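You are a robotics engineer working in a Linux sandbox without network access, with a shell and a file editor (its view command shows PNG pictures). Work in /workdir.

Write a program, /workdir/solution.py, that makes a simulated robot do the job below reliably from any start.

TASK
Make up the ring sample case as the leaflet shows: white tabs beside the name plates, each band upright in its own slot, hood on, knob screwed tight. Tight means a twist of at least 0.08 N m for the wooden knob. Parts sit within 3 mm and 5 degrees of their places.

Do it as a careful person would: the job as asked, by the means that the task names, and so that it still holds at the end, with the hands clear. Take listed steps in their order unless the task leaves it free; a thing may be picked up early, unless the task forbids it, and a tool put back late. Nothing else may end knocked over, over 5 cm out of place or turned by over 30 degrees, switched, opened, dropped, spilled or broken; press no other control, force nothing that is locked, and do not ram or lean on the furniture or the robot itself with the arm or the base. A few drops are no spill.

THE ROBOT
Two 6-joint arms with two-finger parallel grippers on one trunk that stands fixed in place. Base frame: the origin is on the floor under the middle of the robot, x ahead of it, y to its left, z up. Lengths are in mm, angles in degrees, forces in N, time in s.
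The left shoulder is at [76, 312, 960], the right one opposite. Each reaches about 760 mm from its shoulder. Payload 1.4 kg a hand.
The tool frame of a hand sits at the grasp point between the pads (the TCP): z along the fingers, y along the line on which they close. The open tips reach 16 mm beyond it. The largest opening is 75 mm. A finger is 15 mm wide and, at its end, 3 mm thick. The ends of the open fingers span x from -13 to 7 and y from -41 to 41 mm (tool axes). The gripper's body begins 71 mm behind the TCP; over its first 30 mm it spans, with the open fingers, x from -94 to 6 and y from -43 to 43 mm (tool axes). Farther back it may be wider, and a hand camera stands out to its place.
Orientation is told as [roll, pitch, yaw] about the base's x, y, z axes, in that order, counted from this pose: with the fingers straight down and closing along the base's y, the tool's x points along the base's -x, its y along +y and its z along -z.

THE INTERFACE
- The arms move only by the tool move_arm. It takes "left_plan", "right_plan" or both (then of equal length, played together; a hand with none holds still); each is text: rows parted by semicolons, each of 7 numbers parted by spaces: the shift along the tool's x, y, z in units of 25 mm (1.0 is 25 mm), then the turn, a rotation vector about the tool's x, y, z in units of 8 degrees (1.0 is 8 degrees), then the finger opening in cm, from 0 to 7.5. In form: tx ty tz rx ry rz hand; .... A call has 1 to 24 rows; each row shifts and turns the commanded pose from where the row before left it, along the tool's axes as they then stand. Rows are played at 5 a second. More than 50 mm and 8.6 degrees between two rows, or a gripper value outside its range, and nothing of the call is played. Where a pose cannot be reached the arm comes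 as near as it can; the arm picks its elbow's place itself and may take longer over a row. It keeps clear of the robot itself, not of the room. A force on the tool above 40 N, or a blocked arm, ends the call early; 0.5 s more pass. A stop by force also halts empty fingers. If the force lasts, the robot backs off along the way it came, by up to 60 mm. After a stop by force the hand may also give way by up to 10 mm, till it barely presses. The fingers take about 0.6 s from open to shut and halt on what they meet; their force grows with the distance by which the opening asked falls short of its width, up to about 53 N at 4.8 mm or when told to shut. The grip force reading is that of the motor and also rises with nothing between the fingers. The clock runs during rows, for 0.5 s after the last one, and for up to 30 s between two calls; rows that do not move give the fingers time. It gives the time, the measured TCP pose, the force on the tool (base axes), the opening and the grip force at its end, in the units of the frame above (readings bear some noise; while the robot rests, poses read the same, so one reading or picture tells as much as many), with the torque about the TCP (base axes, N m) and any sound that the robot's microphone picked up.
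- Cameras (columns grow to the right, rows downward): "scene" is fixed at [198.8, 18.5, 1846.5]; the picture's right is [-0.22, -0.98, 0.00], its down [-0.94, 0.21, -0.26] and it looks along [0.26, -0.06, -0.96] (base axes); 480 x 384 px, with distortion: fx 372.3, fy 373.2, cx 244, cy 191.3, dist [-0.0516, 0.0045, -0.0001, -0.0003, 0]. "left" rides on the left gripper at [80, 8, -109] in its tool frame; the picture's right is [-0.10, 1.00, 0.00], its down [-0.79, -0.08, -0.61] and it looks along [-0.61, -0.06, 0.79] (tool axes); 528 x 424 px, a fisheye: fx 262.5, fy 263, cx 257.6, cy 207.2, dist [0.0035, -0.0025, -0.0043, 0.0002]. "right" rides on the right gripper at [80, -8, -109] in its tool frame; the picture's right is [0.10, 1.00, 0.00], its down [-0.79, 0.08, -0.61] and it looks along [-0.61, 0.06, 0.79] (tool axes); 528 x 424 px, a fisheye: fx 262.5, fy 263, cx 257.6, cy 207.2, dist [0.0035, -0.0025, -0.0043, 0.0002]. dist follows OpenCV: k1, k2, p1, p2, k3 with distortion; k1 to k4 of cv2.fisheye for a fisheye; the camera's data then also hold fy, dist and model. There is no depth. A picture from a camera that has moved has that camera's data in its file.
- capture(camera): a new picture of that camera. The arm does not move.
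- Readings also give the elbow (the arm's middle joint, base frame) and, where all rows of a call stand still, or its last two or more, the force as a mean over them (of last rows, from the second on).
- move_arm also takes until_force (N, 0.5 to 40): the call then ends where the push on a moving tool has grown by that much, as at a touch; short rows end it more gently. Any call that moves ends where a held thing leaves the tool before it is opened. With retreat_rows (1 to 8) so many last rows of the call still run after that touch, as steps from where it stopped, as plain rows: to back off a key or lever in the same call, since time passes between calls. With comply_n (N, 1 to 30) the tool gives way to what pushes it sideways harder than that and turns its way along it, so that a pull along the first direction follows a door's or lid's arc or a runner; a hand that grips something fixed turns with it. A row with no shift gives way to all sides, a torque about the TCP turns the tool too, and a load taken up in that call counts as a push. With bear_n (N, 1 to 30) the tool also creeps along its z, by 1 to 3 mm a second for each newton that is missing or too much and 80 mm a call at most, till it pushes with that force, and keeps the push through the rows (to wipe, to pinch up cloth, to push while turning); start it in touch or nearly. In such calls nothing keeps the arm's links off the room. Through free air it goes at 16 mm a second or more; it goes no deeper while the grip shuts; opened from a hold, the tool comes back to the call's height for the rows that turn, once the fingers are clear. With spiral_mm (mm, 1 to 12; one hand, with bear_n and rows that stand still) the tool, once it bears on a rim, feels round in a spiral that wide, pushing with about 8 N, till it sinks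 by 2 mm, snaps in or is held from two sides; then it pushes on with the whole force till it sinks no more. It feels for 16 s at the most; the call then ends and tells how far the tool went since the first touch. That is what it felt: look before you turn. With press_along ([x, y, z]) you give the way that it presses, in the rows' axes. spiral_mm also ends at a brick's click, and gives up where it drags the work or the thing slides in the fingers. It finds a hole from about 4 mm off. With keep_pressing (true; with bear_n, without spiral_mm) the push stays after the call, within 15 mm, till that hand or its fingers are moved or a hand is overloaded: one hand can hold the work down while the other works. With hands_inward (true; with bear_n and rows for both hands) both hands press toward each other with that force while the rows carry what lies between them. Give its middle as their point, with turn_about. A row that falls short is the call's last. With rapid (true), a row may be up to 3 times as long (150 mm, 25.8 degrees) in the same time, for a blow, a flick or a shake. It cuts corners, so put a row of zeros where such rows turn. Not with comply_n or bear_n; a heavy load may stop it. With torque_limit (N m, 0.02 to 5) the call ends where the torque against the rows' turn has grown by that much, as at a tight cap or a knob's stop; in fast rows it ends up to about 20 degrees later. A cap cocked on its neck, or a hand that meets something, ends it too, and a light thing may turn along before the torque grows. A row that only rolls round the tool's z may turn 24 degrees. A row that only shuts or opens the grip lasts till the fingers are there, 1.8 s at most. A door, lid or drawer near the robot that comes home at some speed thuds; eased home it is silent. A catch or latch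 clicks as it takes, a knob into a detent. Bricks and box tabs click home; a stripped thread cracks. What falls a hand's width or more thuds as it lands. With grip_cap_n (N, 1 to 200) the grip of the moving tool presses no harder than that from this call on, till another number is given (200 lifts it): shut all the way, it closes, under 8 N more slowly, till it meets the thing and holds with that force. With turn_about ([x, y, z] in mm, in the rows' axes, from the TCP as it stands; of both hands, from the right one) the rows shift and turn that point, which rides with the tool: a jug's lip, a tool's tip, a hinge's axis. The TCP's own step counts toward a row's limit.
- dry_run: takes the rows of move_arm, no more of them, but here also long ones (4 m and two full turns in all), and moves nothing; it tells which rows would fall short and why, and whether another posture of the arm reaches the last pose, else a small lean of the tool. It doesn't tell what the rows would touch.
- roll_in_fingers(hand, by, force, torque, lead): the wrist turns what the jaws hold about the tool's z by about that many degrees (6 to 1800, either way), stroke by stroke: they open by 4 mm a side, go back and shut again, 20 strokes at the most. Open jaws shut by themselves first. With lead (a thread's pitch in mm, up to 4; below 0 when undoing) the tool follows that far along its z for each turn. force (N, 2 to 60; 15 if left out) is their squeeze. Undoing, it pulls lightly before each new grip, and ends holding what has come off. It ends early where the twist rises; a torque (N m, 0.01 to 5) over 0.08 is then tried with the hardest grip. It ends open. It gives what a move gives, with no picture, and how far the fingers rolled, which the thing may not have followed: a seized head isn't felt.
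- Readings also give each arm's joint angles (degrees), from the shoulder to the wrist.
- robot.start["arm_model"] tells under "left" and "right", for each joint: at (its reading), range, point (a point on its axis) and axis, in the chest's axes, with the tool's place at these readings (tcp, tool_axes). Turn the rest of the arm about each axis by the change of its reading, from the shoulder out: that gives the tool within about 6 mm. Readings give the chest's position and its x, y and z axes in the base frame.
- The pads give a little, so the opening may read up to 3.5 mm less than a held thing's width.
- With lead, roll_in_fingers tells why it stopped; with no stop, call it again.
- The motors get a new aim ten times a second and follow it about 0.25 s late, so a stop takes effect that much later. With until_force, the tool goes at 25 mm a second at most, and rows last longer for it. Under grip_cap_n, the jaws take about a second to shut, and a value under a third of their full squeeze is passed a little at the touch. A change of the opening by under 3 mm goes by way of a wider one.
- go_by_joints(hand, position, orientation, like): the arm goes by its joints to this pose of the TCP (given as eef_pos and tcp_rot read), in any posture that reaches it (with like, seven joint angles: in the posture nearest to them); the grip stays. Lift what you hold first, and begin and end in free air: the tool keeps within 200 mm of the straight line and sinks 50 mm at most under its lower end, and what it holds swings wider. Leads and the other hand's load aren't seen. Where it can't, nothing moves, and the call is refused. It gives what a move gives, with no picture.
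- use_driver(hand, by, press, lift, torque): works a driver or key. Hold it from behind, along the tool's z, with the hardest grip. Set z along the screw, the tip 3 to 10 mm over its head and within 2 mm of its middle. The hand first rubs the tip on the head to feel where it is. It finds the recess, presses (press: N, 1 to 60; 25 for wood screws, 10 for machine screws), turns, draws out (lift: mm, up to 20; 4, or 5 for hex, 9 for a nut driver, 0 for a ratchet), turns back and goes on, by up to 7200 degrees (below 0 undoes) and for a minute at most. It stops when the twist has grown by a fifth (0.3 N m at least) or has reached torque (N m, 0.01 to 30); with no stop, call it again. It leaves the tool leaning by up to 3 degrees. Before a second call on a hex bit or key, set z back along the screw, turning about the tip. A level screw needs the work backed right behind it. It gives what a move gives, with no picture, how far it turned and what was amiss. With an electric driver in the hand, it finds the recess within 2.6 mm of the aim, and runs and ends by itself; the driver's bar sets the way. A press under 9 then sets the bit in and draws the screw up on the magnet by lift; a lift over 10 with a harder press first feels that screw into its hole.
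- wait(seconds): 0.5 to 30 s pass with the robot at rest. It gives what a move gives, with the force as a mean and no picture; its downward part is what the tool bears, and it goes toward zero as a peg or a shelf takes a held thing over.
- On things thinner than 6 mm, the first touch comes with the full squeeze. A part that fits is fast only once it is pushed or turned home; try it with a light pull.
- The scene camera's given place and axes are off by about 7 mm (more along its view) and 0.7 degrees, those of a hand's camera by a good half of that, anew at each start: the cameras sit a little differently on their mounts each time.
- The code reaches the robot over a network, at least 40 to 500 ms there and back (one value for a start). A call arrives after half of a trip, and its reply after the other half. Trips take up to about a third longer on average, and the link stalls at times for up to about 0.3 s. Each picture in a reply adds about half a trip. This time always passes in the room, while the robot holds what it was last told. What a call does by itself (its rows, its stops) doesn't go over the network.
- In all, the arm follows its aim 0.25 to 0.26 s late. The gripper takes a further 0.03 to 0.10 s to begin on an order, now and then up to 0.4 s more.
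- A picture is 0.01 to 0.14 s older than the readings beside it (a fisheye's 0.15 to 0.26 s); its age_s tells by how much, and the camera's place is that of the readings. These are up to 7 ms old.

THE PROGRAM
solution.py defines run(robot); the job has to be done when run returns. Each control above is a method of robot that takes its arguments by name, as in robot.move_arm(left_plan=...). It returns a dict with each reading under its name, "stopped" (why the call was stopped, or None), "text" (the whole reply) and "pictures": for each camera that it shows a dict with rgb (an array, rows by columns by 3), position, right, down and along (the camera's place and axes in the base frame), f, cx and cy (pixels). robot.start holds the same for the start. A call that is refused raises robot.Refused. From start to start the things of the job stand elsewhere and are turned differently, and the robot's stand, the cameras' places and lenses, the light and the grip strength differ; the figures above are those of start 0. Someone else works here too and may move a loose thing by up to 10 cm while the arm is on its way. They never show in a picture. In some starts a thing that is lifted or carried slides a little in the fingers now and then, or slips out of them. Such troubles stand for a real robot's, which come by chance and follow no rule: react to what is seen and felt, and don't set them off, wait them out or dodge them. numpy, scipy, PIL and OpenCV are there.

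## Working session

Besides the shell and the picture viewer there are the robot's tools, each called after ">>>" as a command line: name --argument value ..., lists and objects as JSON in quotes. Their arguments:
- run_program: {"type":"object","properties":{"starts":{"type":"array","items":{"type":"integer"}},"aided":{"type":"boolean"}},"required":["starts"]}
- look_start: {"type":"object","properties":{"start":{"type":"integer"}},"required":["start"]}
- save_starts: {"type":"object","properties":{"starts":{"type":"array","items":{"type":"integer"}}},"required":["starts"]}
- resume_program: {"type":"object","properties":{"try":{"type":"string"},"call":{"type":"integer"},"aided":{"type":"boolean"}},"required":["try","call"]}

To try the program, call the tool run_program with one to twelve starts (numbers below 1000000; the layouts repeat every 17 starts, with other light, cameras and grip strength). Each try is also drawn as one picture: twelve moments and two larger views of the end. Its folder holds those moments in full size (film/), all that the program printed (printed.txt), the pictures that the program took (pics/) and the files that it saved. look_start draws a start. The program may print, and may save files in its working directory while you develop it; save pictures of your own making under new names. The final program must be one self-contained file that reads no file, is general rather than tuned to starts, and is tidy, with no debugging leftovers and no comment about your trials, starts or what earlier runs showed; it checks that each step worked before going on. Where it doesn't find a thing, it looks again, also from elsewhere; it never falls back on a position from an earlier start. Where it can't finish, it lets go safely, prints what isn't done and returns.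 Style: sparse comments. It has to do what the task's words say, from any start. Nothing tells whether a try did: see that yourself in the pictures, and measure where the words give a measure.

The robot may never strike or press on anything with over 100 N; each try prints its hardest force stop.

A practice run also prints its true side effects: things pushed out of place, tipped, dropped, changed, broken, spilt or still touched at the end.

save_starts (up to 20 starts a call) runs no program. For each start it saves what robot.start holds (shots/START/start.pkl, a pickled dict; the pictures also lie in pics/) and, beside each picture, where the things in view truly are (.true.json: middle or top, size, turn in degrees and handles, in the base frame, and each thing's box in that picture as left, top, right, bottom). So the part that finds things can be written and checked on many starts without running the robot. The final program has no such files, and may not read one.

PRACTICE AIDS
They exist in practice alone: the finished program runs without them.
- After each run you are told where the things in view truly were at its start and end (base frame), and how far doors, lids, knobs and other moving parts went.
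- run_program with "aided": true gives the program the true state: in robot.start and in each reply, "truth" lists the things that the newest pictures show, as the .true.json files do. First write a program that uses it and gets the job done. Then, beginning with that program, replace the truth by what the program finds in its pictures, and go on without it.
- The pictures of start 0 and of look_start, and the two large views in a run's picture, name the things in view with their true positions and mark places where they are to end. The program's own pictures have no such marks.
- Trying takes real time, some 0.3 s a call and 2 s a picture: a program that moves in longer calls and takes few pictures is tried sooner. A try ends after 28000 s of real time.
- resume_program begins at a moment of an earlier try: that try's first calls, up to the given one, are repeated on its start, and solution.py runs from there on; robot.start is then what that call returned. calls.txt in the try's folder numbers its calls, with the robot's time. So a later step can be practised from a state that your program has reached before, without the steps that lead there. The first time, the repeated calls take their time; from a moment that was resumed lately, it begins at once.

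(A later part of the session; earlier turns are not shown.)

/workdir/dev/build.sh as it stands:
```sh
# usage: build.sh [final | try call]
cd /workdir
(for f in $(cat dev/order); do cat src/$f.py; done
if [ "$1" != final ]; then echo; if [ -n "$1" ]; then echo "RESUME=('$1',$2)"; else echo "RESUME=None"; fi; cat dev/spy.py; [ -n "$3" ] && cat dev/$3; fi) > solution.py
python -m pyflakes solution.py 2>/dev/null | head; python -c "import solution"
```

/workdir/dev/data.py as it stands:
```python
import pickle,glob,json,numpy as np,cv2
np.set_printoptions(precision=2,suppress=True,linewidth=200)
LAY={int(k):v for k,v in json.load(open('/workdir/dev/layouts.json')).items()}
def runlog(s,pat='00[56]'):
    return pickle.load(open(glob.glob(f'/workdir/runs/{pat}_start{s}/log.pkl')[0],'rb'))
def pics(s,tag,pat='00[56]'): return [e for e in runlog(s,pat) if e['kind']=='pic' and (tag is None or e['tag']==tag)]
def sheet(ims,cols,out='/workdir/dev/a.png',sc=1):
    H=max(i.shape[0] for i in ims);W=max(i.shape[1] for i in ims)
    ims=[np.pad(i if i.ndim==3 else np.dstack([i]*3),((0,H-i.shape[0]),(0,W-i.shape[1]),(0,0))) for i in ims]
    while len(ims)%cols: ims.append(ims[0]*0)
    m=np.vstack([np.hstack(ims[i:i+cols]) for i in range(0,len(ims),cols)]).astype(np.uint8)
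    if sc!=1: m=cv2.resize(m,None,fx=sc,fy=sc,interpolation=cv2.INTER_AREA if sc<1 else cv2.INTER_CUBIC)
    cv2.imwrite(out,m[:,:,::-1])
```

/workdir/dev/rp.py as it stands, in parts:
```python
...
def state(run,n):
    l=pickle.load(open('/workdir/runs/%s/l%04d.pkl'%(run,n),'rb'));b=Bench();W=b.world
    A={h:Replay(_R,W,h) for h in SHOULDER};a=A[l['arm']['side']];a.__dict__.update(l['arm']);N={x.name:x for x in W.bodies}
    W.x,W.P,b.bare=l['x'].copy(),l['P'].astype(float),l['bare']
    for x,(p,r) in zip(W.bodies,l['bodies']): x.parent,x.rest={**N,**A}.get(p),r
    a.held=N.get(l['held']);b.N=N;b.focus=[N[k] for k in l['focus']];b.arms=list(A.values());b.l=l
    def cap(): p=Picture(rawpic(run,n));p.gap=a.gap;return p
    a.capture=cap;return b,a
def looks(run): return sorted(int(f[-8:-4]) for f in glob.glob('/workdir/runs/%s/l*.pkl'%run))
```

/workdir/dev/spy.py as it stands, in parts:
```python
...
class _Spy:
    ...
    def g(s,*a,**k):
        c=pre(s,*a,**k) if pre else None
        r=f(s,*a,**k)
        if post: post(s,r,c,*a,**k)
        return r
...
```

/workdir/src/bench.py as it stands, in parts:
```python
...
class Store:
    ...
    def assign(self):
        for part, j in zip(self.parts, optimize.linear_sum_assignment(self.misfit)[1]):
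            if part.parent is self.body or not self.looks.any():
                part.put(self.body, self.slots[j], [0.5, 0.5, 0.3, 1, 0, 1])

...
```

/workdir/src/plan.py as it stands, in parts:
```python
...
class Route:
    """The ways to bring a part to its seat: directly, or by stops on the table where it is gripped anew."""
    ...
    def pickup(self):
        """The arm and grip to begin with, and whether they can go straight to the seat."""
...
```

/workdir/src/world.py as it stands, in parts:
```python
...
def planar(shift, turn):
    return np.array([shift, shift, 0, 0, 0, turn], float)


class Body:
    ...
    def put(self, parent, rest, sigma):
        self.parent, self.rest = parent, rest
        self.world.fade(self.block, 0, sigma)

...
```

```bash
cd /workdir; cat src/shapes.py src/grip.py | head -300; sed -n 1,60p src/kin.py
```

```text
# ------------------------------------------------------- colours and shapes
# Colours hold for pictures that are balanced on the table's colour.

TABLE = 740.0
COLOURS = {"table": (100, 122, 96), "deck": (180, 150, 94), "walnut": (76, 62, 43), "slot": (56, 44, 26),
           "green": (24, 85, 53), "red": (110, 25, 33), "blue": (24, 38, 95), "tab": (205, 205, 182),
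           "hollow": (8, 10, 10), "rack": (55, 59, 55), "strip": (128, 99, 58), "rose": (195, 130, 95),
           "yellow": (165, 132, 38), "white": (160, 163, 150), "knob": (76, 58, 40), "brass": (165, 136, 52)}
PAINT = {name: k for k, name in enumerate([*COLOURS, "glass"])}
VEILED = PAINT["glass"]
PALETTE = np.array([*COLOURS.values(), *([66, 77, 71] + 0.385 * np.array(list(COLOURS.values())))])
SHINY = [PAINT[metal] for metal in ("rose", "yellow", "white")]
SIDE_SHADE = 0.55
HAZE, THROUGH_GLASS = np.array([66.0, 74, 68]), 0.12


def tint(rgb):
    return (rgb - rgb.mean(-1, keepdims=True)) / (rgb.sum(-1, keepdims=True) + 20)


class Block:
    """A box with pockets (x0, x1, y0, y1, floor height, floor colour, wall colour) in its top."""

    def __init__(self, lo, hi, colour, pockets=()):
        self.lo, self.hi = np.array(lo, float), np.array(hi, float)
        self.colour, self.pockets = colour, pockets
        self.vertices = corners(lo, hi)

        def loop(x0, x1, y0, y1, z):
            c = [(x0, y0, z), (x1, y0, z), (x1, y1, z), (x0, y1, z)]
            return [(c[k], c[(k + 1) % 4]) for k in range(4)]

        top, foot = (loop(lo[0], hi[0], lo[1], hi[1], z) for z in (hi[2], lo[2]))
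        rims = [s for pocket in pockets for s in loop(*pocket[:4], hi[2])]
        segments = np.array(top + rims + foot + [(a[0], b[0]) for a, b in zip(top, foot)], float)
        counts = [max(1, round(np.linalg.norm(b - a) ** 0.7 / 1.3) - 1) for a, b in segments]
        t = np.concatenate([(np.arange(n) + 1) / (n + 1) for n in counts])
        index = np.repeat(np.arange(len(segments)), counts)
        tangents = (segments[:, 1] - segments[:, 0])[index]
        self._edges = segments[index, 0] + t[:, None] * tangents, tangents, index

    def edges(self, eye):
        """Points on the edges, their directions and the number of the edge that each lies on."""
        return self._edges

    def cast(self, origin, rays):
        """Distance, colour index and shading of where each ray meets the block."""
        a, b = (self.lo - origin) / rays, (self.hi - origin) / rays
        enter = np.minimum(a, b)
        distance = enter.max(1)
        distance[(distance > np.maximum(a, b).min(1)) | (distance < 0)] = np.inf
        level = enter.argmax(1) == 2
        paint = np.full(len(rays), PAINT[self.colour])
        on_top = np.flatnonzero(level & np.isfinite(distance) & (rays[:, 2] < 0))
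        x, y = (origin[:2] + distance[on_top, None] * rays[on_top, :2]).T
        for x0, x1, y0, y1, floor, floor_colour, wall_colour in self.pockets:
            k = on_top[(x > x0) & (x < x1) & (y > y0) & (y < y1)]
            leave = np.maximum(([x0, y0, floor] - origin) / rays[k], ([x1, y1, self.hi[2]] - origin) / rays[k])
            distance[k], level[k] = leave.min(1), leave.argmin(1) == 2
            paint[k] = np.where(level[k], PAINT[floor_colour], PAINT[wall_colour])
        return distance, paint, np.where(level, 1.0, SIDE_SHADE)


class Round:
    """A convex turned solid, given by (radius, height) pairs."""

    def __init__(self, profile, colour, turned=np.eye(3)):
        angles = np.radians(np.arange(0, 360, 10))
        self.vertices = np.array([[r * np.cos(a), r * np.sin(a), z] for r, z in profile for a in angles]) @ turned.T
        self.colour, self.lo, self.hi = colour, self.vertices.min(0), self.vertices.max(0)
        self.hull = ConvexHull(self.vertices)
        self.planes = np.unique(self.hull.equations.round(6), axis=0)

    def edges(self, eye):
        front = self.hull.equations @ np.append(eye, 1) > 0
        face, k = np.nonzero(front[:, None] & ~front[self.hull.neighbors])
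        a, b = (self.vertices[self.hull.simplices[face, (k + j) % 3]] for j in (1, 2))
        return (a + b) / 2, b - a, (a + b > self.lo + self.hi) @ [1, 2, 4]

    def cast(self, origin, rays):
        rate = rays @ self.planes[:, :3].T
        t = -(self.planes @ np.append(origin, 1)) / rate
        distance = np.where(rate < 0, t, 0).max(1)
        distance[distance > np.where(rate > 0, t, np.inf).min(1)] = np.inf
        return distance, np.full(len(rays), PAINT[self.colour]), np.full(len(rays), 0.85)


class Shape:
    def __init__(self, *solids, bore=0.0):
        self.solids, self.bore = solids, bore
        self.vertices = np.vstack([solid.vertices for solid in solids])
        self.lo, self.hi = self.vertices.min(0), self.vertices.max(0)
        self.middle, self.radius = (self.lo + self.hi) / 2, np.linalg.norm(self.hi - self.lo) / 2
        self.colour = solids[0].colour
        self.lattice = np.stack(np.meshgrid(*np.linspace(self.lo, self.hi, 6).T), -1).reshape(-1, 3)


def cast(scene, rays, through_glass=True):
    """Distance, colour index and colour along rays, for (shape, pose in the camera's frame) pairs."""
    distance, pane = np.full((2, len(rays)), np.inf)
    paint, shade = np.zeros(len(rays), int), np.ones(len(rays))
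    for shape, T in scene:
        middle = apply(T, shape.middle)
        near = np.flatnonzero(middle @ middle - (rays @ middle) ** 2 < shape.radius ** 2)
        if not len(near):
            continue
        origin, local = inv(T)[:3, 3], rays[near] @ T[:3, :3] + 1e-12
        for solid in shape.solids:
            if solid.colour != "glass":
                d, p, s = solid.cast(origin, local)
                nearer = d < distance[near]
                k = near[nearer]
                distance[k], paint[k], shade[k] = d[nearer], p[nearer], s[nearer]
            elif not through_glass:
                pane[near] = solid.cast(origin, local)[0]
    k = pane < distance
    distance[k], paint[k], shade[k] = pane[k], paint[k] + VEILED, 1
    return distance, paint, PALETTE[paint] * shade[:, None]


def table_gain(picture, camera):
    """The factors on the picture's channels that give the table its standard colour, if it shows."""
    x, y = np.meshgrid(np.arange(200, 720, 8.0), np.arange(-480, 560, 8.0))
    pixels = picture.project(apply(inv(camera), np.stack([x, y, 0 * x + TABLE], -1).reshape(-1, 3)))
    colours = picture.sample(pixels[picture.sees(pixels)])
    r, g, b = np.log(colours + 1).T
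    like = (g - r > 0.04) & (g - r < 0.55) & (g - b > 0.02) & (g - b < 0.6) & (2 * g - r - b > 0.27) & (g > 3.4)
    if like.sum() < 30:
        return None
    colours = colours[like]
    return PALETTE[0] / np.median(colours[colours[:, 1] >= np.percentile(colours[:, 1], 35)], 0)


class Matches:
    """Edge points of one solid with the places where the picture may show each of them."""

    def __init__(self, picture, solid, T, scene, reach):
        points, tangents, segment = solid.edges(inv(T)[:3, 3])
        P = apply(T, points)
        pixels, normals, _ = edge_geometry(picture, P, tangents @ T[:3, :3].T)
        k = np.flatnonzero(picture.sees(pixels + 2 * normals) & picture.sees(pixels - 2 * normals))
        length = np.linalg.norm(P[k], axis=1)
        k = k[cast(scene, P[k] / length[:, None])[0] > length - 1.0]
        if solid.colour == "glass":
            eye = inv(T)[:3, 3]
            outer = (points[k] < solid.lo + 0.1) & (eye < solid.lo) | (points[k] > solid.hi - 0.1) & (eye > solid.hi)
            k = k[outer.any(1) & (tangents[k, 2] == 0)]
            self.offsets, self.quality = self._brass_lines(*picture.profiles(pixels[k], normals[k], reach + 1))
            self.trust = np.ones(len(k))
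        else:
            beside = pixels[k] + np.array([-2.4, -0.4, 0.4, 2.4])[:, None, None] * normals[k]
            _, paint, colour = cast(scene, picture.rays(beside.reshape(-1, 2)))
            paint, colour = paint.reshape(4, len(k)), colour.reshape(4, len(k), 3)
            step = colour[2] - colour[1]
            size = np.linalg.norm(step, axis=1)
            crowding = np.maximum(*(((colour[j + 1] - colour[j]) * step).sum(1) for j in (0, 2)))
            keep = (size > 30) & (crowding < 0.4 * size ** 2)
            k, paint, colour = k[keep], paint[1:3, keep], colour[1:3, keep]
            crease = paint[0] == paint[1]
            plain = crease | (paint == PAINT["hollow"]).any(0)
            veiled = cast(scene, picture.rays(pixels[k]), through_glass=False)[1] >= VEILED
            self.offsets, self.quality = self._steps(*picture.profiles(pixels[k], normals[k], reach + 1), colour, plain, veiled)
            self.trust = np.where(crease, 0.4, 1.0)
        self.picture, self.points, self.normals, self.pixels = picture, points[k], normals[k], pixels[k]
        self.variance = 0.3 + 0.06 * np.bincount(segment[k])[segment[k]]

    @staticmethod
    def _brass_lines(steps, profile):
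        ridge = -4 * ndimage.gaussian_filter1d(profile[..., 0] - profile[..., 2], 1.8, axis=1, order=2, mode="nearest")
        offsets, height = peaks(steps, ridge, 3)
        return offsets, np.clip(height / 6, 0, 1) ** 2

    @staticmethod
    def _steps(steps, profile, colour, plain, veiled):
        """Edges like the expected step; where the tint should change, a shadow's edge does not count."""
        clear_turn = (np.linalg.norm(tint(colour[1]) - tint(colour[0]), axis=1) > 0.05) | (colour == PALETTE[0]).all(2).any(0)
        colour = np.where(veiled[:, None], HAZE + THROUGH_GLASS * colour, colour)
        step, turn = colour[1] - colour[0], tint(colour[1]) - tint(colour[0])
        size, turn_size = np.linalg.norm(step, axis=1)[:, None], np.linalg.norm(turn, axis=1)[:, None]
        change = slope(profile)
        strength = np.linalg.norm(change, axis=2)
        aligned = np.clip(2.5 * np.einsum("nsc,nc->ns", change, step / size) / (strength + 1e-6) - 0.7, 0, 1)
        tinted = np.einsum("nsc,nc->ns", slope(tint(profile), 2.4), turn / (turn_size ** 2 + 1e-9))
        tinted = np.clip(9 * tinted - 0.35, 0, 1)
        gate = np.where((clear_turn & ~plain)[:, None], tinted * (0.7 + 0.3 * aligned), aligned)
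        offsets, height = peaks(steps, strength, 6)
        gate = np.take_along_axis(gate, np.round(2 * (offsets - steps[0])).astype(int), 1)
        return offsets, gate * np.clip(height / (0.08 * size + np.where(veiled, 0.7, 3)[:, None]), 0, 1) ** 2

    def residuals(self, T, scale):
        """Pixel misses, their weights, the points in the camera's frame and the misses' gradients."""
        P = apply(T, self.points)
        across = (self.picture.project(P + 0.05 * np.eye(4, 3)[:, None]) - self.pixels) * self.normals
        across = across.sum(2)
        miss = self.offsets - across[3][:, None]
        weight = self.quality / (1 + (miss / scale) ** 2) ** 2
        best = np.arange(len(P)), weight.argmax(1)
        return miss[best], weight[best] * self.trust, P, (across[:3] - across[3]).T / 0.05


# ----------------------------------------------------------------- gripper
# Outline of a finger as its camera sees it: tool x, distance from the pad, tool z.

FINGER_OUTLINE = np.array([[-48.65, 2.16, -33.53], [-17.1, -0.03, 1.02], [-3, -0.03, 16.81], [7.89, -0.03, 12.55],
                           [7.89, 1.75, 12.55], [8.41, 6.31, -14.62], [7.79, 22.47, -51.63]])
TIP = 16.8
CAMERA_MOUNT = {"left": pose([80, 8, -110], from_rotvec([-28.42, -31.35, 91.79])),
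                "right": pose([80, -8, -110], from_rotvec([-30.54, -27.70, 81.13]))}


def finger_edges(gap, outline=FINGER_OUTLINE):
    points, tangents = [], []
    for side in (1, -1):
        corners = (outline + [0, gap / 2, 0]) * [1, side, 1]
        for k, count in enumerate((11, 4, 2, 1, 6, 13)):
            if k > 2 or gap > 28:
                t = (np.arange(count)[:, None] + 1) / (count + 1)
                points.append(corners[k] + t * (corners[k + 1] - corners[k]))
                tangents.append(np.tile(side * (corners[k + 1] - corners[k]), (count, 1)))
    return np.vstack(points), np.vstack(tangents)


def finger_matches(picture, mount, reach, outline=FINGER_OUTLINE):
    points, tangents = finger_edges(picture.gap, outline)
    P = apply(inv(mount), points)
    pixels, normals, J = edge_geometry(picture, P, tangents @ mount[:3, :3])
    steps, profile = picture.profiles(pixels, normals, reach)
    green = profile[..., 1]
    dark = np.median(picture.sample(pixels - 6 * normals)[:, 1])
    from_finger = np.roll(green, 4, axis=1) < 1.6 * dark + 10
    offset, height = peaks(steps, slope(green) * (0.1 + from_finger), 1)
    near = np.abs(steps - offset) < 1.3
    offset, height = peaks(steps, np.where(near, slope(green), -1.0), 1)
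    return pixels, normals, np.hstack([J, np.radians(np.cross(P, J))]), offset[:, 0], height[:, 0]


def find_mount(side, pictures):
    """Where the camera sits on the hand, from the fingers' outline in its pictures."""
    mount = CAMERA_MOUNT[side]
    for span, step, width in ((9, 1.5, 3.0), (2, 0.5, 1.5)):
        line = np.arange(-span, span + 0.1, step)
        shifts = np.stack(np.meshgrid(line, line, 2 * line), -1).reshape(-1, 3)
        score = 0
        for picture in pictures:
            points, tangents = finger_edges(picture.gap)
            P = apply(inv(mount), points)
            normals = edge_geometry(picture, P, tangents @ mount[:3, :3])[1]
            pixels = picture.project(P - shifts[:, None])
            green = np.log(picture.rgb[..., 1] + 10)
            inside = picture.sample(pixels - width * normals, green)
            contrast = picture.sample(pixels + width * normals, green) - inside
            score = score + np.clip(contrast, -0.3, 0.6).sum(1)
        mount = mount @ pose(shifts[np.argmax(score)])
    stiffness = np.diag(1 / np.array([3, 3, 7, 0.25, 0.25, 0.25]) ** 2)
    for scale in (2, 1, 0.5, 0.4, 0.4):
        away = inv(CAMERA_MOUNT[side]) @ mount
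        H, g = stiffness.copy(), -stiffness @ np.append(away[:3, 3], rotvec(away[:3, :3]))
        for picture in pictures:
            _, _, J, offset, height = finger_matches(picture, mount, 5)
            weight = 2 * (height > 3) / (1 + (offset / scale) ** 2) ** 2
            H += J.T @ (J * weight[:, None])
            g -= J.T @ (offset * weight)
        mount = mount @ twist(np.linalg.solve(H, g))
    return mount


def corners(lo, hi):
    return np.array([[x, y, z] for x in (lo[0], hi[0]) for y in (lo[1], hi[1]) for z in (lo[2], hi[2])], float)


def mask_gripper(picture, mount):
    finger = np.vstack([FINGER_OUTLINE, [[8, 29, -62], [8, 29, -76], [8, 1, -76], [-90, 2, -62], [-90, 29, -62]]])
    parts = [(finger + [0, picture.gap / 2, 0]) * [1, side, 1] for side in (1, -1)]
    parts += [corners((-94, y, -130), (8, y + 16, -57)) for y in range(-48, 48, 16)]
    mask = np.zeros_like(picture.usable)
    for part in parts:
        pixels = np.round(picture.project(apply(inv(mount), part))).astype(np.int32)
        cv2.fillConvexPoly(mask, cv2.convexHull(pixels), 1)
    picture.usable[cv2.dilate(mask, np.ones((5, 5), np.uint8)) > 0] = 0
from collections import namedtuple
from contextlib import suppress
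from functools import cache, cached_property

import cv2
import numpy as np
from scipy import ndimage, optimize
from scipy.spatial import ConvexHull
from scipy.spatial.transform import Rotation


# ---------------------------------------------------------------- geometry

def rot(axis, degrees):
    axis = np.asarray(axis, float)
    return cv2.Rodrigues(axis / np.linalg.norm(axis) * np.radians(degrees))[0]


def rx(a):
    c, s = np.cos(np.radians(a)), np.sin(np.radians(a))
    return np.array([[1, 0, 0], [0, c, -s], [0, s, c]])


def ry(a):
    c, s = np.cos(np.radians(a)), np.sin(np.radians(a))
    return np.array([[c, 0, s], [0, 1, 0], [-s, 0, c]])


def rz(a):
    c, s = np.cos(np.radians(a)), np.sin(np.radians(a))
    return np.array([[c, -s, 0], [s, c, 0], [0, 0, 1]])


def pose(p=(0, 0, 0), R=None):
    T = np.eye(4)
    T[:3, 3] = p
    if R is not None:
        T[:3, :3] = R
    return T


def inv(T):
    return pose(-T[:3, :3].T @ T[:3, 3], T[:3, :3].T)


def apply(T, points):
    return np.asarray(points, float) @ T[:3, :3].T + T[:3, 3]


def carried(poses, points):
    return points @ np.swapaxes(poses[..., :3, :3], -1, -2) + poses[..., None, :3, 3]


def rotvec(R):
    return Rotation.from_matrix(R).as_rotvec(degrees=True)


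def from_rotvec(v):
    return cv2.Rodrigues(np.radians(np.asarray(v, float)))[0]
```

```bash
cd /workdir/dev; cat lib.py; cat > p2.py <<'E'
from rp import *
for run in sys.argv[1:]:
    ns=looks(run)
    b,a=state(run,ns[14])
    for st in b.stores: st.assign()
    for p in [*b.bars.values(),*b.plates,*b.bands,b.hood,b.knob]:
        if p.known:
            t=time.time();r=Route(b,b.arms,p);arm,g,d=r.pickup()
            print(p.name,arm.side,g.width,d,'%.1f'%(time.time()-t))
        p.put(p.holder,p.seat,planar(1,1))
E
OMP_NUM_THREADS=1 python p2.py 021_start68 021_start72 021_start75 2>&1 | tail -70
```

```text
import os
from data import *
for _f in open('/workdir/dev/order').read().split():
    _p=f'/workdir/src/{_f}.py'
    if os.path.exists(_p): exec(compile(open(_p).read(),_p,'exec'))
green bar right 30 True 0.1
red bar left 30 True 0.1
blue bar left 30 True 0.1
white gold plate right 4 True 0.0
yellow gold plate right 4 True 0.0
rose gold plate right 4 True 0.0
wide rose gold band left 8.0 True 0.2
medium rose gold band left 5.5 True 0.2
narrow rose gold band left 3.0 True 0.2
wide yellow gold band left 8.0 True 0.2
medium yellow gold band left 5.5 True 0.2
narrow yellow gold band left 3.0 True 0.2
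wide white gold band left 8.0 True 0.2
medium white gold band left 5.5 True 0.2
narrow white gold band left 3.0 True 0.2
hood right 6 True 0.4
knob right 26 True 0.5
green bar right 30 True 0.1
red bar left 30 True 0.1
blue bar left 30 True 0.1
white gold plate right 4 True 0.0
yellow gold plate right 4 True 0.0
rose gold plate right 4 True 0.0
wide rose gold band left 8.0 True 0.2
medium rose gold band left 5.5 True 0.2
narrow rose gold band left 3.0 True 0.1
wide yellow gold band left 8.0 True 0.2
medium yellow gold band left 5.5 True 0.1
narrow yellow gold band left 21 False 2.6
wide white gold band left 8.0 True 0.2
medium white gold band left 5.5 True 0.2
narrow white gold band left 21 False 2.3
hood right 6 True 0.3
knob right 26 True 0.5
Traceback (most recent call last):
  File "/workdir/dev/p2.py", line 8, in <module>
    t=time.time();r=Route(b,b.arms,p);arm,g,d=r.pickup()
                                              ~~~~~~~~^^
  File "/workdir/src/plan.py", line 153, in pickup
    if np.isfinite(costs[i, k]) and clear_of_robot(self.arms[i], part.pose @ grip.tool):
                                    ~~~~~~~~~~~~~~^^^^^^^^^^^^^^^^^^^^^^^^^^^^^^^^^^^^^
  File "/workdir/src/plan.py", line 32, in clear_of_robot
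    return body_clearance(tool) > 25 or arm.clears_body(tool)
                                        ~~~~~~~~~~~~~~~^^^^^^
  File "/workdir/src/arm.py", line 153, in clears_body
    text = self.robot.dry_run(**self.rows(aims))["text"]
           ^^^^^^^^^^^^^^^^^^
AttributeError: type object '_R' has no attribute 'dry_run'
```

```bash
cd /workdir; sh dev/build.sh
```

```text
(no output)
```

>>> run_program --starts '[85,86,87,89,92,95]'

```text
start 85: the program ran to its end; ended at 101 s after 60 calls; force stops 0; side effects: none; picture: runs/022_start85/film.png
truly, at the start (base frame, mm): wooden case base middle [467.0, 6.0, 750.0], turned -86.0 degrees; blue velvet bar middle [401.0, 269.0, 750.0], turned -102.0 degrees; rose gold name plate middle [579.0, -316.0, 760.0], turned -91.0 degrees; narrow rose gold band middle [508.0, 323.0, 756.0], turned -100.0 degrees; medium rose gold band middle [601.0, 366.0, 756.0], turned -100.0 degrees; wide rose gold band middle [539.0, 259.0, 756.0], turned -100.0 degrees; red velvet bar middle [342.0, 375.0, 750.0], turned -89.0 degrees; yellow gold name plate middle [581.0, -220.0, 760.0], turned -91.0 degrees; medium yellow gold band middle [550.0, 316.0, 756.0], turned -100.0 degrees; wide yellow gold band middle [518.0, 380.0, 756.0], turned -100.0 degrees; green velvet bar middle [750.0, 341.0, 750.0], turned 106.0 degrees; white gold name plate middle [580.0, -268.0, 760.0], turned -91.0 degrees; narrow white gold band middle [560.0, 373.0, 756.0], turned -100.0 degrees; medium white gold band middle [498.0, 266.0, 756.0], turned -100.0 degrees; wide white gold band middle [591.0, 309.0, 756.0], turned -100.0 degrees; clear hood middle [430.0, -240.0, 768.0], turned -104.0 degrees
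truly, at the end (base frame, mm): wooden case base middle [467.0, 6.0, 750.0], turned -86.0 degrees; blue velvet bar middle [401.0, 269.0, 750.0], turned -102.0 degrees; rose gold name plate middle [579.0, -316.0, 760.0], turned -91.0 degrees; narrow rose gold band middle [508.0, 323.0, 756.0], turned -100.0 degrees; medium rose gold band middle [601.0, 366.0, 756.0], turned -100.0 degrees; wide rose gold band middle [539.0, 259.0, 756.0], turned -100.0 degrees; red velvet bar middle [342.0, 375.0, 750.0], turned -89.0 degrees; yellow gold name plate middle [581.0, -220.0, 760.0], turned -91.0 degrees; narrow yellow gold band middle [581.0, 252.0, 756.0], turned -100.0 degrees; medium yellow gold band middle [550.0, 316.0, 756.0], turned -100.0 degrees; wide yellow gold band middle [518.0, 380.0, 756.0], turned -100.0 degrees; green velvet bar middle [753.0, 320.0, 750.0], turned 111.0 degrees; white gold name plate middle [580.0, -268.0, 760.0], turned -91.0 degrees; narrow white gold band middle [560.0, 373.0, 756.0], turned -100.0 degrees; medium white gold band middle [498.0, 266.0, 756.0], turned -100.0 degrees; wide white gold band middle [591.0, 309.0, 756.0], turned -100.0 degrees

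start 86: the program ran to its end; ended at 1525 s after 765 calls; force stops 0; side effects: none; picture: runs/022_start86/film.png
truly, at the start (base frame, mm): wooden case base middle [486.0, -14.0, 750.0], turned -80.0 degrees; blue velvet bar middle [372.0, 229.0, 750.0], turned 73.0 degrees; rose gold name plate middle [571.0, -374.0, 760.0], turned -86.0 degrees; wide rose gold band middle [536.0, 143.0, 756.0], turned -89.0 degrees; red velvet bar middle [279.0, 161.0, 750.0], turned 90.0 degrees; yellow gold name plate middle [565.0, -278.0, 760.0], turned -86.0 degrees; wide yellow gold band middle [492.0, 258.0, 756.0], turned -89.0 degrees; green velvet bar middle [714.0, 243.0, 750.0], turned 136.0 degrees; white gold name plate middle [568.0, -326.0, 760.0], turned -86.0 degrees; medium white gold band middle [494.0, 142.0, 756.0], turned -89.0 degrees; wide white gold band middle [577.0, 201.0, 756.0], turned -89.0 degrees; clear hood middle [388.0, -296.0, 768.0], turned -74.0 degrees; wooden knob middle [556.0, -173.0, 752.0], turned 130.0 degrees; slotted strip middle [568.0, -326.0, 747.0], turned -86.0 degrees; black drying rack middle [535.0, 201.0, 747.0], turned -89.0 degrees
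truly, at the end (base frame, mm): wooden case base middle [499.0, -121.0, 750.0], turned -90.0 degrees; blue velvet bar middle [452.0, -139.0, 762.0], turned -90.0 degrees; rose gold name plate middle [451.0, -56.0, 766.0], turned 90.0 degrees; narrow rose gold band middle [453.0, -99.0, 774.0], turned 0.0 degrees; medium rose gold band middle [453.0, -139.0, 774.0], turned 180.0 degrees; wide rose gold band middle [453.0, -179.0, 774.0], turned 0.0 degrees; red velvet bar middle [499.0, -139.0, 762.0], turned -90.0 degrees; yellow gold name plate middle [499.0, -56.0, 766.0], turned 91.0 degrees; narrow yellow gold band middle [499.0, -99.0, 774.0], turned -180.0 degrees; medium yellow gold band middle [500.0, -139.0, 773.0], turned 0.0 degrees; wide yellow gold band middle [500.0, -179.0, 773.0], turned 0.0 degrees; green velvet bar middle [546.0, -139.0, 762.0], turned -90.0 degrees; white gold name plate middle [546.0, -55.0, 766.0], turned 90.0 degrees; narrow white gold band middle [547.0, -99.0, 773.0], turned 0.0 degrees; medium white gold band middle [546.0, -139.0, 773.0], turned 180.0 degrees; wide white gold band middle [546.0, -179.0, 773.0], turned 180.0 degrees
truly, parts that move: mailer left inner wall turns from 90 (shut) to 0 (open) degrees: 0 at the start, 0 to 0 on the way, 0 at the end

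start 87: the program ran to its end; ended at 1904 s after 880 calls; force stops 0; side effects: none; picture: runs/022_start87/film.png
truly, at the start (base frame, mm): wooden case base middle [279.0, 9.0, 750.0], turned 178.0 degrees; blue velvet bar middle [244.0, 193.0, 750.0], turned -86.0 degrees; rose gold name plate middle [450.0, -237.0, 760.0], turned -74.0 degrees; narrow rose gold band middle [406.0, 246.0, 756.0], turned -96.0 degrees; medium rose gold band middle [496.0, 294.0, 756.0], turned -96.0 degrees; wide rose gold band middle [442.0, 183.0, 756.0], turned -96.0 degrees; red velvet bar middle [299.0, 351.0, 750.0], turned -77.0 degrees; yellow gold name plate middle [424.0, -145.0, 760.0], turned -74.0 degrees; medium yellow gold band middle [448.0, 241.0, 756.0], turned -96.0 degrees; wide yellow gold band middle [412.0, 303.0, 756.0], turned -96.0 degrees; green velvet bar middle [323.0, 176.0, 750.0], turned -89.0 degrees; white gold name plate middle [437.0, -191.0, 760.0], turned -74.0 degrees; narrow white gold band middle [454.0, 299.0, 756.0], turned -96.0 degrees; medium white gold band middle [400.0, 188.0, 756.0], turned -96.0 degrees; wide white gold band middle [490.0, 237.0, 756.0], turned -96.0 degrees; clear hood middle [264.0, -227.0, 768.0], turned -82.0 degrees
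truly, at the end (base frame, mm): wooden case base middle [279.0, 8.0, 750.0], turned 178.0 degrees; blue velvet bar middle [263.0, 56.0, 762.0], turned 178.0 degrees; rose gold name plate middle [346.0, 53.0, 766.0], turned -2.0 degrees; narrow rose gold band middle [303.0, 54.0, 774.0], turned -92.0 degrees; medium rose gold band middle [262.0, 55.0, 774.0], turned -92.0 degrees; wide rose gold band middle [223.0, 56.0, 773.0], turned 88.0 degrees; red velvet bar middle [259.0, 9.0, 762.0], turned 178.0 degrees; yellow gold name plate middle [344.0, 5.0, 766.0], turned -2.0 degrees; narrow yellow gold band middle [299.0, 8.0, 774.0], turned -93.0 degrees; medium yellow gold band middle [259.0, 8.0, 773.0], turned -92.0 degrees; wide yellow gold band middle [219.0, 11.0, 773.0], turned -92.0 degrees; green velvet bar middle [258.0, -38.0, 762.0], turned 178.0 degrees; white gold name plate middle [342.0, -41.0, 766.0], turned -2.0 degrees; narrow white gold band middle [297.0, -40.0, 774.0], turned -93.0 degrees; medium white gold band middle [258.0, -39.0, 773.0], turned -92.0 degrees; wide white gold band middle [217.0, -36.0, 774.0], turned 88.0 degrees

start 89: the program ran to its end; ended at 2882 s after 1364 calls; force stops 0; side effects: none; picture: runs/022_start89/film.png
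truly, at the start (base frame, mm): wooden case base middle [474.0, 16.0, 750.0], turned 180.0 degrees; blue velvet bar middle [435.0, 196.0, 750.0], turned 100.0 degrees; rose gold name plate middle [565.0, -328.0, 760.0], turned -118.0 degrees; medium rose gold band middle [646.0, 285.0, 756.0], turned -106.0 degrees; wide rose gold band middle [574.0, 184.0, 756.0], turned -106.0 degrees; red velvet bar middle [356.0, 223.0, 750.0], turned 90.0 degrees; yellow gold name plate middle [611.0, -244.0, 760.0], turned -118.0 degrees; medium yellow gold band middle [590.0, 240.0, 756.0], turned -106.0 degrees; wide yellow gold band middle [565.0, 308.0, 756.0], turned -106.0 degrees; green velvet bar middle [397.0, 423.0, 750.0], turned 24.0 degrees; white gold name plate middle [588.0, -286.0, 760.0], turned -118.0 degrees; medium white gold band middle [534.0, 196.0, 756.0], turned -106.0 degrees; wide white gold band middle [630.0, 229.0, 756.0], turned -106.0 degrees; clear hood middle [435.0, -312.0, 768.0], turned 83.0 degrees; wooden knob middle [434.0, -163.0, 752.0], turned 112.0 degrees; slotted strip middle [588.0, -286.0, 747.0], turned -118.0 degrees
truly, at the end (base frame, mm): wooden case base middle [475.0, 15.0, 750.0], turned 180.0 degrees; blue velvet bar middle [456.0, 63.0, 762.0], turned 180.0 degrees; rose gold name plate middle [541.0, 61.0, 766.0], turned 180.0 degrees; narrow rose gold band middle [495.0, 61.0, 774.0], turned -90.0 degrees; medium rose gold band middle [455.0, 63.0, 774.0], turned -90.0 degrees; wide rose gold band middle [416.0, 63.0, 774.0], turned -91.0 degrees; red velvet bar middle [455.0, 15.0, 762.0], turned 180.0 degrees; yellow gold name plate middle [540.0, 14.0, 766.0], turned 180.0 degrees; narrow yellow gold band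 middle [495.0, 15.0, 774.0], turned -91.0 degrees; medium yellow gold band middle [455.0, 14.0, 774.0], turned -90.0 degrees; wide yellow gold band middle [416.0, 16.0, 773.0], turned 90.0 degrees; green velvet bar middle [455.0, -32.0, 762.0], turned 179.0 degrees; white gold name plate middle [540.0, -32.0, 766.0], turned 180.0 degrees; narrow white gold band middle [494.0, -34.0, 774.0], turned 89.0 degrees; medium white gold band middle [455.0, -32.0, 774.0], turned -91.0 degrees; wide white gold band middle [415.0, -32.0, 774.0], turned 89.0 degrees

start 92: the program ran to its end; ended at 2009 s after 1093 calls; force stops 0; side effects: none; picture: runs/022_start92/film.png
truly, at the start (base frame, mm): wooden case base middle [306.0, 49.0, 750.0], turned -102.0 degrees; blue velvet bar middle [275.0, 284.0, 750.0], turned -106.0 degrees; rose gold name plate middle [501.0, -269.0, 760.0], turned -74.0 degrees; narrow rose gold band middle [381.0, 268.0, 756.0], turned -80.0 degrees; medium rose gold band middle [454.0, 340.0, 756.0], turned -80.0 degrees; wide rose gold band middle [432.0, 219.0, 756.0], turned -80.0 degrees; red velvet bar middle [198.0, 277.0, 750.0], turned 83.0 degrees; yellow gold name plate middle [473.0, -177.0, 760.0], turned -74.0 degrees; medium yellow gold band middle [422.0, 276.0, 756.0], turned -80.0 degrees; wide yellow gold band middle [371.0, 326.0, 756.0], turned -80.0 degrees; green velvet bar middle [248.0, 389.0, 750.0], turned 3.0 degrees; white gold name plate middle [487.0, -223.0, 760.0], turned -74.0 degrees; narrow white gold band middle [412.0, 333.0, 756.0], turned -80.0 degrees; medium white gold band middle [391.0, 211.0, 756.0], turned -80.0 degrees; wide white gold band middle [464.0, 283.0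, 756.0], turned -80.0 degrees; clear hood middle [278.0, -222.0, 768.0], turned -75.0 degrees
truly, at the end (base frame, mm): wooden case base middle [308.0, 48.0, 750.0], turned -99.0 degrees; blue velvet bar middle [258.0, 36.0, 762.0], turned -99.0 degrees; rose gold name plate middle [271.0, 119.0, 766.0], turned 82.0 degrees; narrow rose gold band middle [264.0, 76.0, 774.0], turned -9.0 degrees; medium rose gold band middle [259.0, 36.0, 773.0], turned -9.0 degrees; wide rose gold band middle [251.0, -3.0, 774.0], turned -9.0 degrees; red velvet bar middle [306.0, 30.0, 762.0], turned -99.0 degrees; yellow gold name plate middle [318.0, 112.0, 766.0], turned 81.0 degrees; medium yellow gold band middle [306.0, 31.0, 774.0], turned -9.0 degrees; wide yellow gold band middle [300.0, -9.0, 773.0], turned -9.0 degrees; green velvet bar middle [351.0, 22.0, 762.0], turned -99.0 degrees; white gold name plate middle [365.0, 105.0, 766.0], turned 81.0 degrees; narrow white gold band middle [358.0, 61.0, 774.0], turned -9.0 degrees; medium white gold band middle [352.0, 22.0, 774.0], turned -9.0 degrees; wide white gold band middle [346.0, -18.0, 774.0], turned -9.0 degrees; clear hood middle [308.0, 48.0, 780.0], turned 81.0 degrees

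start 95: the program ran to its end; ended at 1865 s after 947 calls; force stops 0; side effects: none; picture: runs/022_start95/film.png
truly, at the start (base frame, mm): wooden case base middle [408.0, -3.0, 750.0], turned 162.0 degrees; blue velvet bar middle [361.0, 175.0, 750.0], turned 172.0 degrees; rose gold name plate middle [608.0, -277.0, 760.0], turned -92.0 degrees; medium rose gold band middle [589.0, 315.0, 756.0], turned -86.0 degrees; wide rose gold band middle [555.0, 197.0, 756.0], turned -86.0 degrees; red velvet bar middle [326.0, 300.0, 750.0], turned 57.0 degrees; yellow gold name plate middle [612.0, -181.0, 760.0], turned -92.0 degrees; medium yellow gold band middle [551.0, 255.0, 756.0], turned -86.0 degrees; wide yellow gold band middle [505.0, 310.0, 756.0], turned -86.0 degrees; green velvet bar middle [567.0, -65.0, 750.0], turned 94.0 degrees; white gold name plate middle [610.0, -229.0, 760.0], turned -92.0 degrees; medium white gold band middle [513.0, 194.0, 756.0], turned -86.0 degrees; wide white gold band middle [593.0, 258.0, 756.0], turned -86.0 degrees; clear hood middle [380.0, -282.0, 768.0], turned -107.0 degrees; wooden knob middle [523.0, -214.0, 752.0], turned -154.0 degrees; slotted strip middle [610.0, -229.0, 747.0], turned -92.0 degrees
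truly, at the end (base frame, mm): wooden case base middle [409.0, -2.0, 750.0], turned 162.0 degrees; blue velvet bar middle [405.0, 49.0, 762.0], turned 162.0 degrees; rose gold name plate middle [485.0, 22.0, 766.0], turned 160.0 degrees; narrow rose gold band middle [442.0, 36.0, 773.0], turned -109.0 degrees; medium rose gold band middle [404.0, 48.0, 773.0], turned 72.0 degrees; wide rose gold band middle [367.0, 62.0, 774.0], turned -107.0 degrees; red velvet bar middle [390.0, 4.0, 762.0], turned 162.0 degrees; yellow gold name plate middle [471.0, -21.0, 766.0], turned -18.0 degrees; narrow yellow gold band middle [427.0, -9.0, 774.0], turned -109.0 degrees; medium yellow gold band middle [390.0, 5.0, 774.0], turned -108.0 degrees; wide yellow gold band middle [352.0, 18.0, 774.0], turned -109.0 degrees; green velvet bar middle [375.0, -40.0, 762.0], turned 162.0 degrees; white gold name plate middle [455.0, -67.0, 766.0], turned -18.0 degrees; narrow white gold band middle [413.0, -54.0, 773.0], turned -108.0 degrees; medium white gold band middle [375.0, -39.0, 773.0], turned -108.0 degrees; wide white gold band middle [338.0, -27.0, 774.0], turned 72.0 degrees
```

```bash
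cd /workdir; tail -32 runs/022_start85/out.txt | cut -c1-220; for s in 86 87 89 92 95; do echo == $s; grep -E "Trying|Stopped|Traceback|Error|recover|END|felt|DETOUR" runs/022_start$s/out.txt | cut -c1-200; done
```

```text
 look 12 r corr [0. 0. 0.] 
   seek base True 0.56 [0.79, 0.55] [477.9  16.1]
   seek blue bar True 0.40 [0.63, 0.0] [411.8 267.5]
   seek hood True 0.52 [0.78] [ 424.4 -251.3]
   seek strip False 0.25 [0.0] [454.1 150.3]
 look 15 r corr [-2.4  0.1  0.8] base:0.81 hood:0.80
 look 18 r corr [ 0.4 -0.2  0. ] base:0.77 hood:0.72
 look 21 r corr [ 0.2 -1.  -0. ] base:0.83
   seek strip True 0.49 [0.73] [ 576.4 -272. ]
   seek knob True 0.42 [0.75] [ 557.7 -162.5]
 look 34 l corr [ -0.8 -15.    3.4] base:0.73 bbar:0.67 hood:0.57
   seek rack True 0.50 [0.57] [570.  308.5]
   seek red bar False 0.30 [0.0, 0.19] [361.1 337.5]
 look 37 l corr [ 5.2 -0.1  2.1] base:0.82 rack:0.47 bbar:0.72
   seek red bar True 0.50 [0.66, 0.0] [365.  367.8]
 look 40 l corr [0.8 0.2 0.7] base:0.75 rack:0.56 rbar:0.72 bbar:0.75
 look 43 l corr [-0.4 -1.7  0.3] base:0.74 rack:0.33
   seek green bar True 0.38 [0.61, 0.0] [772.7 318.7]
===== green bar call 43 t 65 cpu 16
  plan left w 15.5 DETOUR at [771.6 319.7 750. ] rpy [ -0. -45.  13.] lean 6.8 room -0.0 cpu 3
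 look 46 l corr [ 1.3 -3.7  5.9] gbar:0.65
   settle True 5 [-4.4 -1.  -8.8 -0.   1.4  0. ] -> [-1.4 -0.6 -0.7 -0.3 -0.6 -0.3]
 look 54 l corr [0. 0. 0.] 
   seek green bar True 0.51 [0.71, 0.0] [778.2 295.2]
 look 59 l corr [-0.3 -0.  -1. ] gbar:0.71
Trying again: the green bar was not where it had been
Stopped: no hand can take the green bar to its place. Not done: green bar, red bar, blue bar, white gold plate, yellow gold plate, rose gold plate, wide rose gold band, medium rose gold band, narrow rose gold band, wide 
END 60 cpu 25
== 86
  plan left w 30 DETOUR at [722.8 249.2 750. ] rpy [  0.  -40.  -43.3] lean 1.3 room 8.5 cpu 3
Trying again: the base was not where it had been
Trying again: the fingers felt 0.3 mm instead of the wide white gold band
  -- recover wide white gold band call 520 t 974 cpu 64
Stopped: no hand can take the knob to its place. Not done: knob.
END 765 cpu 146
== 87
   felt 0.345
   felt 0.305
END 880 cpu 124
== 89
  plan left w 30 DETOUR at [396.4 423.2 750. ] rpy [-0.   0.  23.6] lean -21.9 room 10.0 cpu 6
  plan left w 21 DETOUR at [614.2 171.2 756. ] rpy [ -0.  -30.  -16.2] lean -9.2 room -0.6 cpu 3
Trying again: the fingers felt 0.3 mm instead of the narrow yellow gold band
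  -- recover narrow yellow gold band call 513 t 999 cpu 69
   felt 0.237
   felt 0.020
   felt 0.277
   felt 0.427
END 1364 cpu 179
== 92
  plan left w 15.5 DETOUR at [196.1 279.8 750. ] rpy [ 0.  15.  -5.8] lean -26.3 room 13.5 cpu 7
   felt 0.348
   felt 0.310
END 1093 cpu 207
== 95
Trying again: the fingers felt 54.1 mm instead of the green bar
  -- recover green bar call 67 t 74 cpu 12
Trying again: the fingers felt 54.1 mm instead of the green bar
  -- recover green bar call 96 t 74 cpu 25
Trying again: the fingers felt 28.8 mm instead of the yellow gold plate
  -- recover yellow gold plate call 265 t 376 cpu 44
   felt 0.358
   felt 0.365
END 947 cpu 117
```

```bash
cd /workdir; sed -n '/===== green bar/,/===== red bar/p' runs/022_start95/out.txt | cut -c1-210 | head -40; echo; grep -B9 -A1 "28.8 mm" runs/022_start95/out.txt | cut -c1-200; echo; grep -B10 -A8 "felt 0.3 mm" runs/022_start86/out.txt | cut -c1-200; grep -B8 "was not where" runs/022_start86/out.txt | cut -c1-200
```

```text
===== green bar call 43 t 69 cpu 12
  plan right w 30 direct at [560.  -56.8 750. ] rpy [ -0.   10.  -85.6] lean 0.4 room 9.4 cpu 0
 look 47 r corr [ 1.9 -1.4  3. ] base:0.64 gbar:0.66 hood:0.66
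   settle True 7 [-4.   1.3  2.3 -0.1  0.5  0. ] -> [-1.   0.4 -3.  -0.5 -0.4 -0.1]
 look 57 r corr [ 1.4 -0.8  0.7] base:0.57 gbar:0.67
   settle False 8 [-2.2  1.7 -6.  -0.2  0.2  0.3] -> [-4.6 -1.8 -8.7 -0.9  0.6 -0.3]
Trying again: the fingers felt 54.1 mm instead of the green bar
  -- recover green bar call 67 t 74 cpu 12
 look 70 r corr [-1.1 -1.6  0.2] base:0.90 strip:0.66 knob:0.66
   pose 1 [560.3 -57.1 750. ] up [0. 0. 1.] clarity 0.91 
 look 73 r corr [0.3 0.8 0.9] base:0.77
 look 77 r corr [0.  0.2 0.8] base:0.61 hood:0.62 knob:0.83
   pose 2 [558.9 -58.2 750. ] up [0. 0. 1.] clarity 0.87 
 look 80 r corr [0.9 0.7 0.4] base:0.89 strip:0.75 knob:0.68
   pose 3 [559.  -58.1 750. ] up [0. 0. 1.] clarity 0.88 
  plan right w 30 direct at [559.  -58.1 750. ] rpy [  0.   10.  -85.2] lean -0.3 room 9.4 cpu 0
 look 83 r corr [ 0.2 -0.5  0.4] base:0.62 gbar:0.72
 look 86 r corr [0.6 0.  0.7] base:0.53 gbar:0.69
   settle False 8 [ 1.5  2.8  4.8  0.3 -0.3  0.2] -> [-4.8 -1.8 -6.6 -0.8  0.8 -0.2]
Trying again: the fingers felt 54.1 mm instead of the green bar
  -- recover green bar call 96 t 74 cpu 25
 look 99 r corr [-0.4 -0.1 -0.3] base:0.89 strip:0.71 knob:0.68
   pose 1 [560.  -57.6 750. ] up [0. 0. 1.] clarity 0.91 
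 look 102 r corr [-0.1  0.3  0.1] base:0.78
 look 106 r corr [ 0.3 -0.2  0.7] base:0.62 hood:0.62 strip:0.74 knob:0.76
   pose 2 [558.8 -57.8 750. ] up [0. 0. 1.] clarity 0.87 
 look 109 r corr [-0.   0.3 -0.3] base:0.90 strip:0.71 knob:0.70
   pose 3 [559.1 -57.9 750. ] up [0. 0. 1.] clarity 0.88 
  plan right w 30 direct at [559.1 -57.9 750. ] rpy [  0.   10.  -85.2] lean -0.3 room 9.4 cpu 0
 look 114 r corr [ 0.3 -1.1  0.3] base:0.62 gbar:0.73 hood:0.61
 look 120 r corr [0.6 0.1 0.4] base:0.57 gbar:0.62
   grip 29.7 23.0 q [  18.8   76.    33.5   65.8    7.1 -106.9]
 look 126 r corr [ 1.5  0.9 -0.5] base:0.66 bbar:0.70 hood:0.67 gbar:0.66 held [-0.5  0.  -0.4 -0.1  0.3 -0.1] gap 29.7
 look 131 r corr [ 0.3  0.2 -0.1] base:0.65 bbar:0.70 hood:0.63 gbar:0.65 held [-0.6  0.  -0.5 -0.2  0.4 -0.1] gap 29.7
     rel [-1.1 -0.4 11.2 -0.4 -0.1 -0. ]
     enc0 [-0.2 -0.2 10.  -0.4 -0.3  0. ]
     enc1 [-1.   0.7  1.3 -0.1  0.  -0.1]
     enc1 [-0.8  0.1  0.7 -0.2  0.1 -0. ]
 look 136 r corr [ 0.  -0.2  0.7] base:0.63 bbar:0.68 hood:0.63 gbar:0.63 held [-0.6  0.  -0.4 -0.3  0.5 -0. ] gap 29.7
     rel [-0.9  0.2  1.5 -0.2  0.2 -0. ]

 look 241 r corr [ 0.2 -1.   0.1] base:0.74 gbar:0.79 rbar:0.85 bbar:0.82 hood:0.66 wplate:0.36 held [-1.5 -0.1  0.2 -0.1  0.3  0.3] gap 3.3
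     rel [ 0.9  0.3  0.5 -0.   0.   0.1]
 look 245 r corr [0.5 0.4 0.3] base:0.77 gbar:0.78 rbar:0.85 bbar:0.80 hood:0.69 knob:0.79 wplate:0.67
     rel [ 0.3 -0.1 -0.3 -0.9  0.6 -0. ]
===== yellow gold plate call 245 t 376 cpu 43
  plan right w 4 direct at [ 606.1 -173.3  760. ] rpy [ -0.  -35.   88.3] lean 3.0 room 4.5 cpu 0
 look 249 r corr [-0.6 -0.7 -0.5] strip:0.75 knob:0.76 yplate:0.69
 look 255 r corr [0.  0.8 0.6] strip:0.72 knob:0.71 yplate:0.70
   settle False 8 [-0.7 -2.  -6.5 -0.1  0.4 -0.1] -> [-5.1 -1.6 -7.3 -0.3  1.4  0.1]
Trying again: the fingers felt 28.8 mm instead of the yellow gold plate
  -- recover yellow gold plate call 265 t 376 cpu 44

 look 497 l corr [-0.6 -0.9  0.3] base:0.48 gbar:0.48 rbar:0.51 bbar:0.71 held [ 0.  -0.1 -0.1 -0.3 -0.5 -0. ] gap 2.9
     rel [-1.2  0.9  1.   0.7 -0.2  0. ]
 look 501 l corr [-0.3  0.5 -0. ] base:0.50 gbar:0.63 rbar:0.53 bbar:0.63 nyband:0.50
     rel [ 0.3  0.3  0.6 -0.2  0.  -0.2]
===== wide white gold band call 501 t 940 cpu 63
  plan left w 8.0 direct at [580.1 206.  756. ] rpy [-0.  -0.  91.6] lean -1.3 room 5.5 cpu 0
 look 505 l corr [-0.2 -0.6 -0.5] rack:0.77 wwband:0.76
 look 509 l corr [-0.1  0.  -0.3] rack:0.70 wwband:0.85
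   settle True 8 [-0.5 -0.3 -3.   0.   0.5  0.1] -> [ 0.2 -0.6 -0.4  0.1  0.3 -0.1]
   grip 0.0 15.4 q [-6.8 73.2 33.2 73.7  1.6 97.4]
Trying again: the fingers felt 0.3 mm instead of the wide white gold band
  -- recover wide white gold band call 520 t 974 cpu 64
 look 523 l corr [-0.3  0.3  0.3] base:0.53 rack:0.62
   pose 1 [580.5 205.1 756. ] up [ 0.  0. -1.] clarity 0.40 
 look 528 l corr [0.7 0.3 0.7] rack:0.79
 look 532 l corr [ 0.1 -0.6  0.2] rack:0.64
   pose 2 [580.7 206.2 756. ] up [0. 0. 1.] clarity 0.45 
 look 535 l corr [-0.2  0.4 -0.6] rack:0.51
   pose 3 [580.6 205.5 756. ] up [ 0.  0. -1.] clarity 0.42 
  plan right w 4 direct at [ 580.2 -375.1  760. ] rpy [  0.  -15.  -86.2] lean -0.9 room 5.9 cpu 0
 look 246 r corr [-0.6  1.3 -0.5] hood:0.05 strip:0.51 rplate:0.49
 look 249 r corr [-0.1 -0.7 -0. ] hood:0.04 strip:0.55 rplate:0.42
   settle False 8 [ 1.5 -1.2 -2.  -0.2 -0.5 -0.2] -> [-0.8  0.7 -3.4  0.3  0.2  0.1]
   grip 3.2 22.8 q [ -8.2  71.   38.3  69.3 -14.9 -79.2]
 look 263 r corr [-0.2  0.6  0.5] base:0.01 rack:0.62 gbar:0.05 rbar:0.06 bbar:0.03 rplate:0.42 held [ 0.2  0.1  0.4 -0.   0.1 -0. ] gap 3.2
   seek base True 0.35 [0.75, 0.31] [ 504.8 -121. ]
 look 266 r corr [ 0.6 -0.6  0.6] base:0.73 rack:0.62 gbar:0.63 rbar:0.80 bbar:0.85 held [ 0.2  0.1  0.4 -0.   0.1 -0. ] gap 3.2
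Trying again: the base was not where it had been
```

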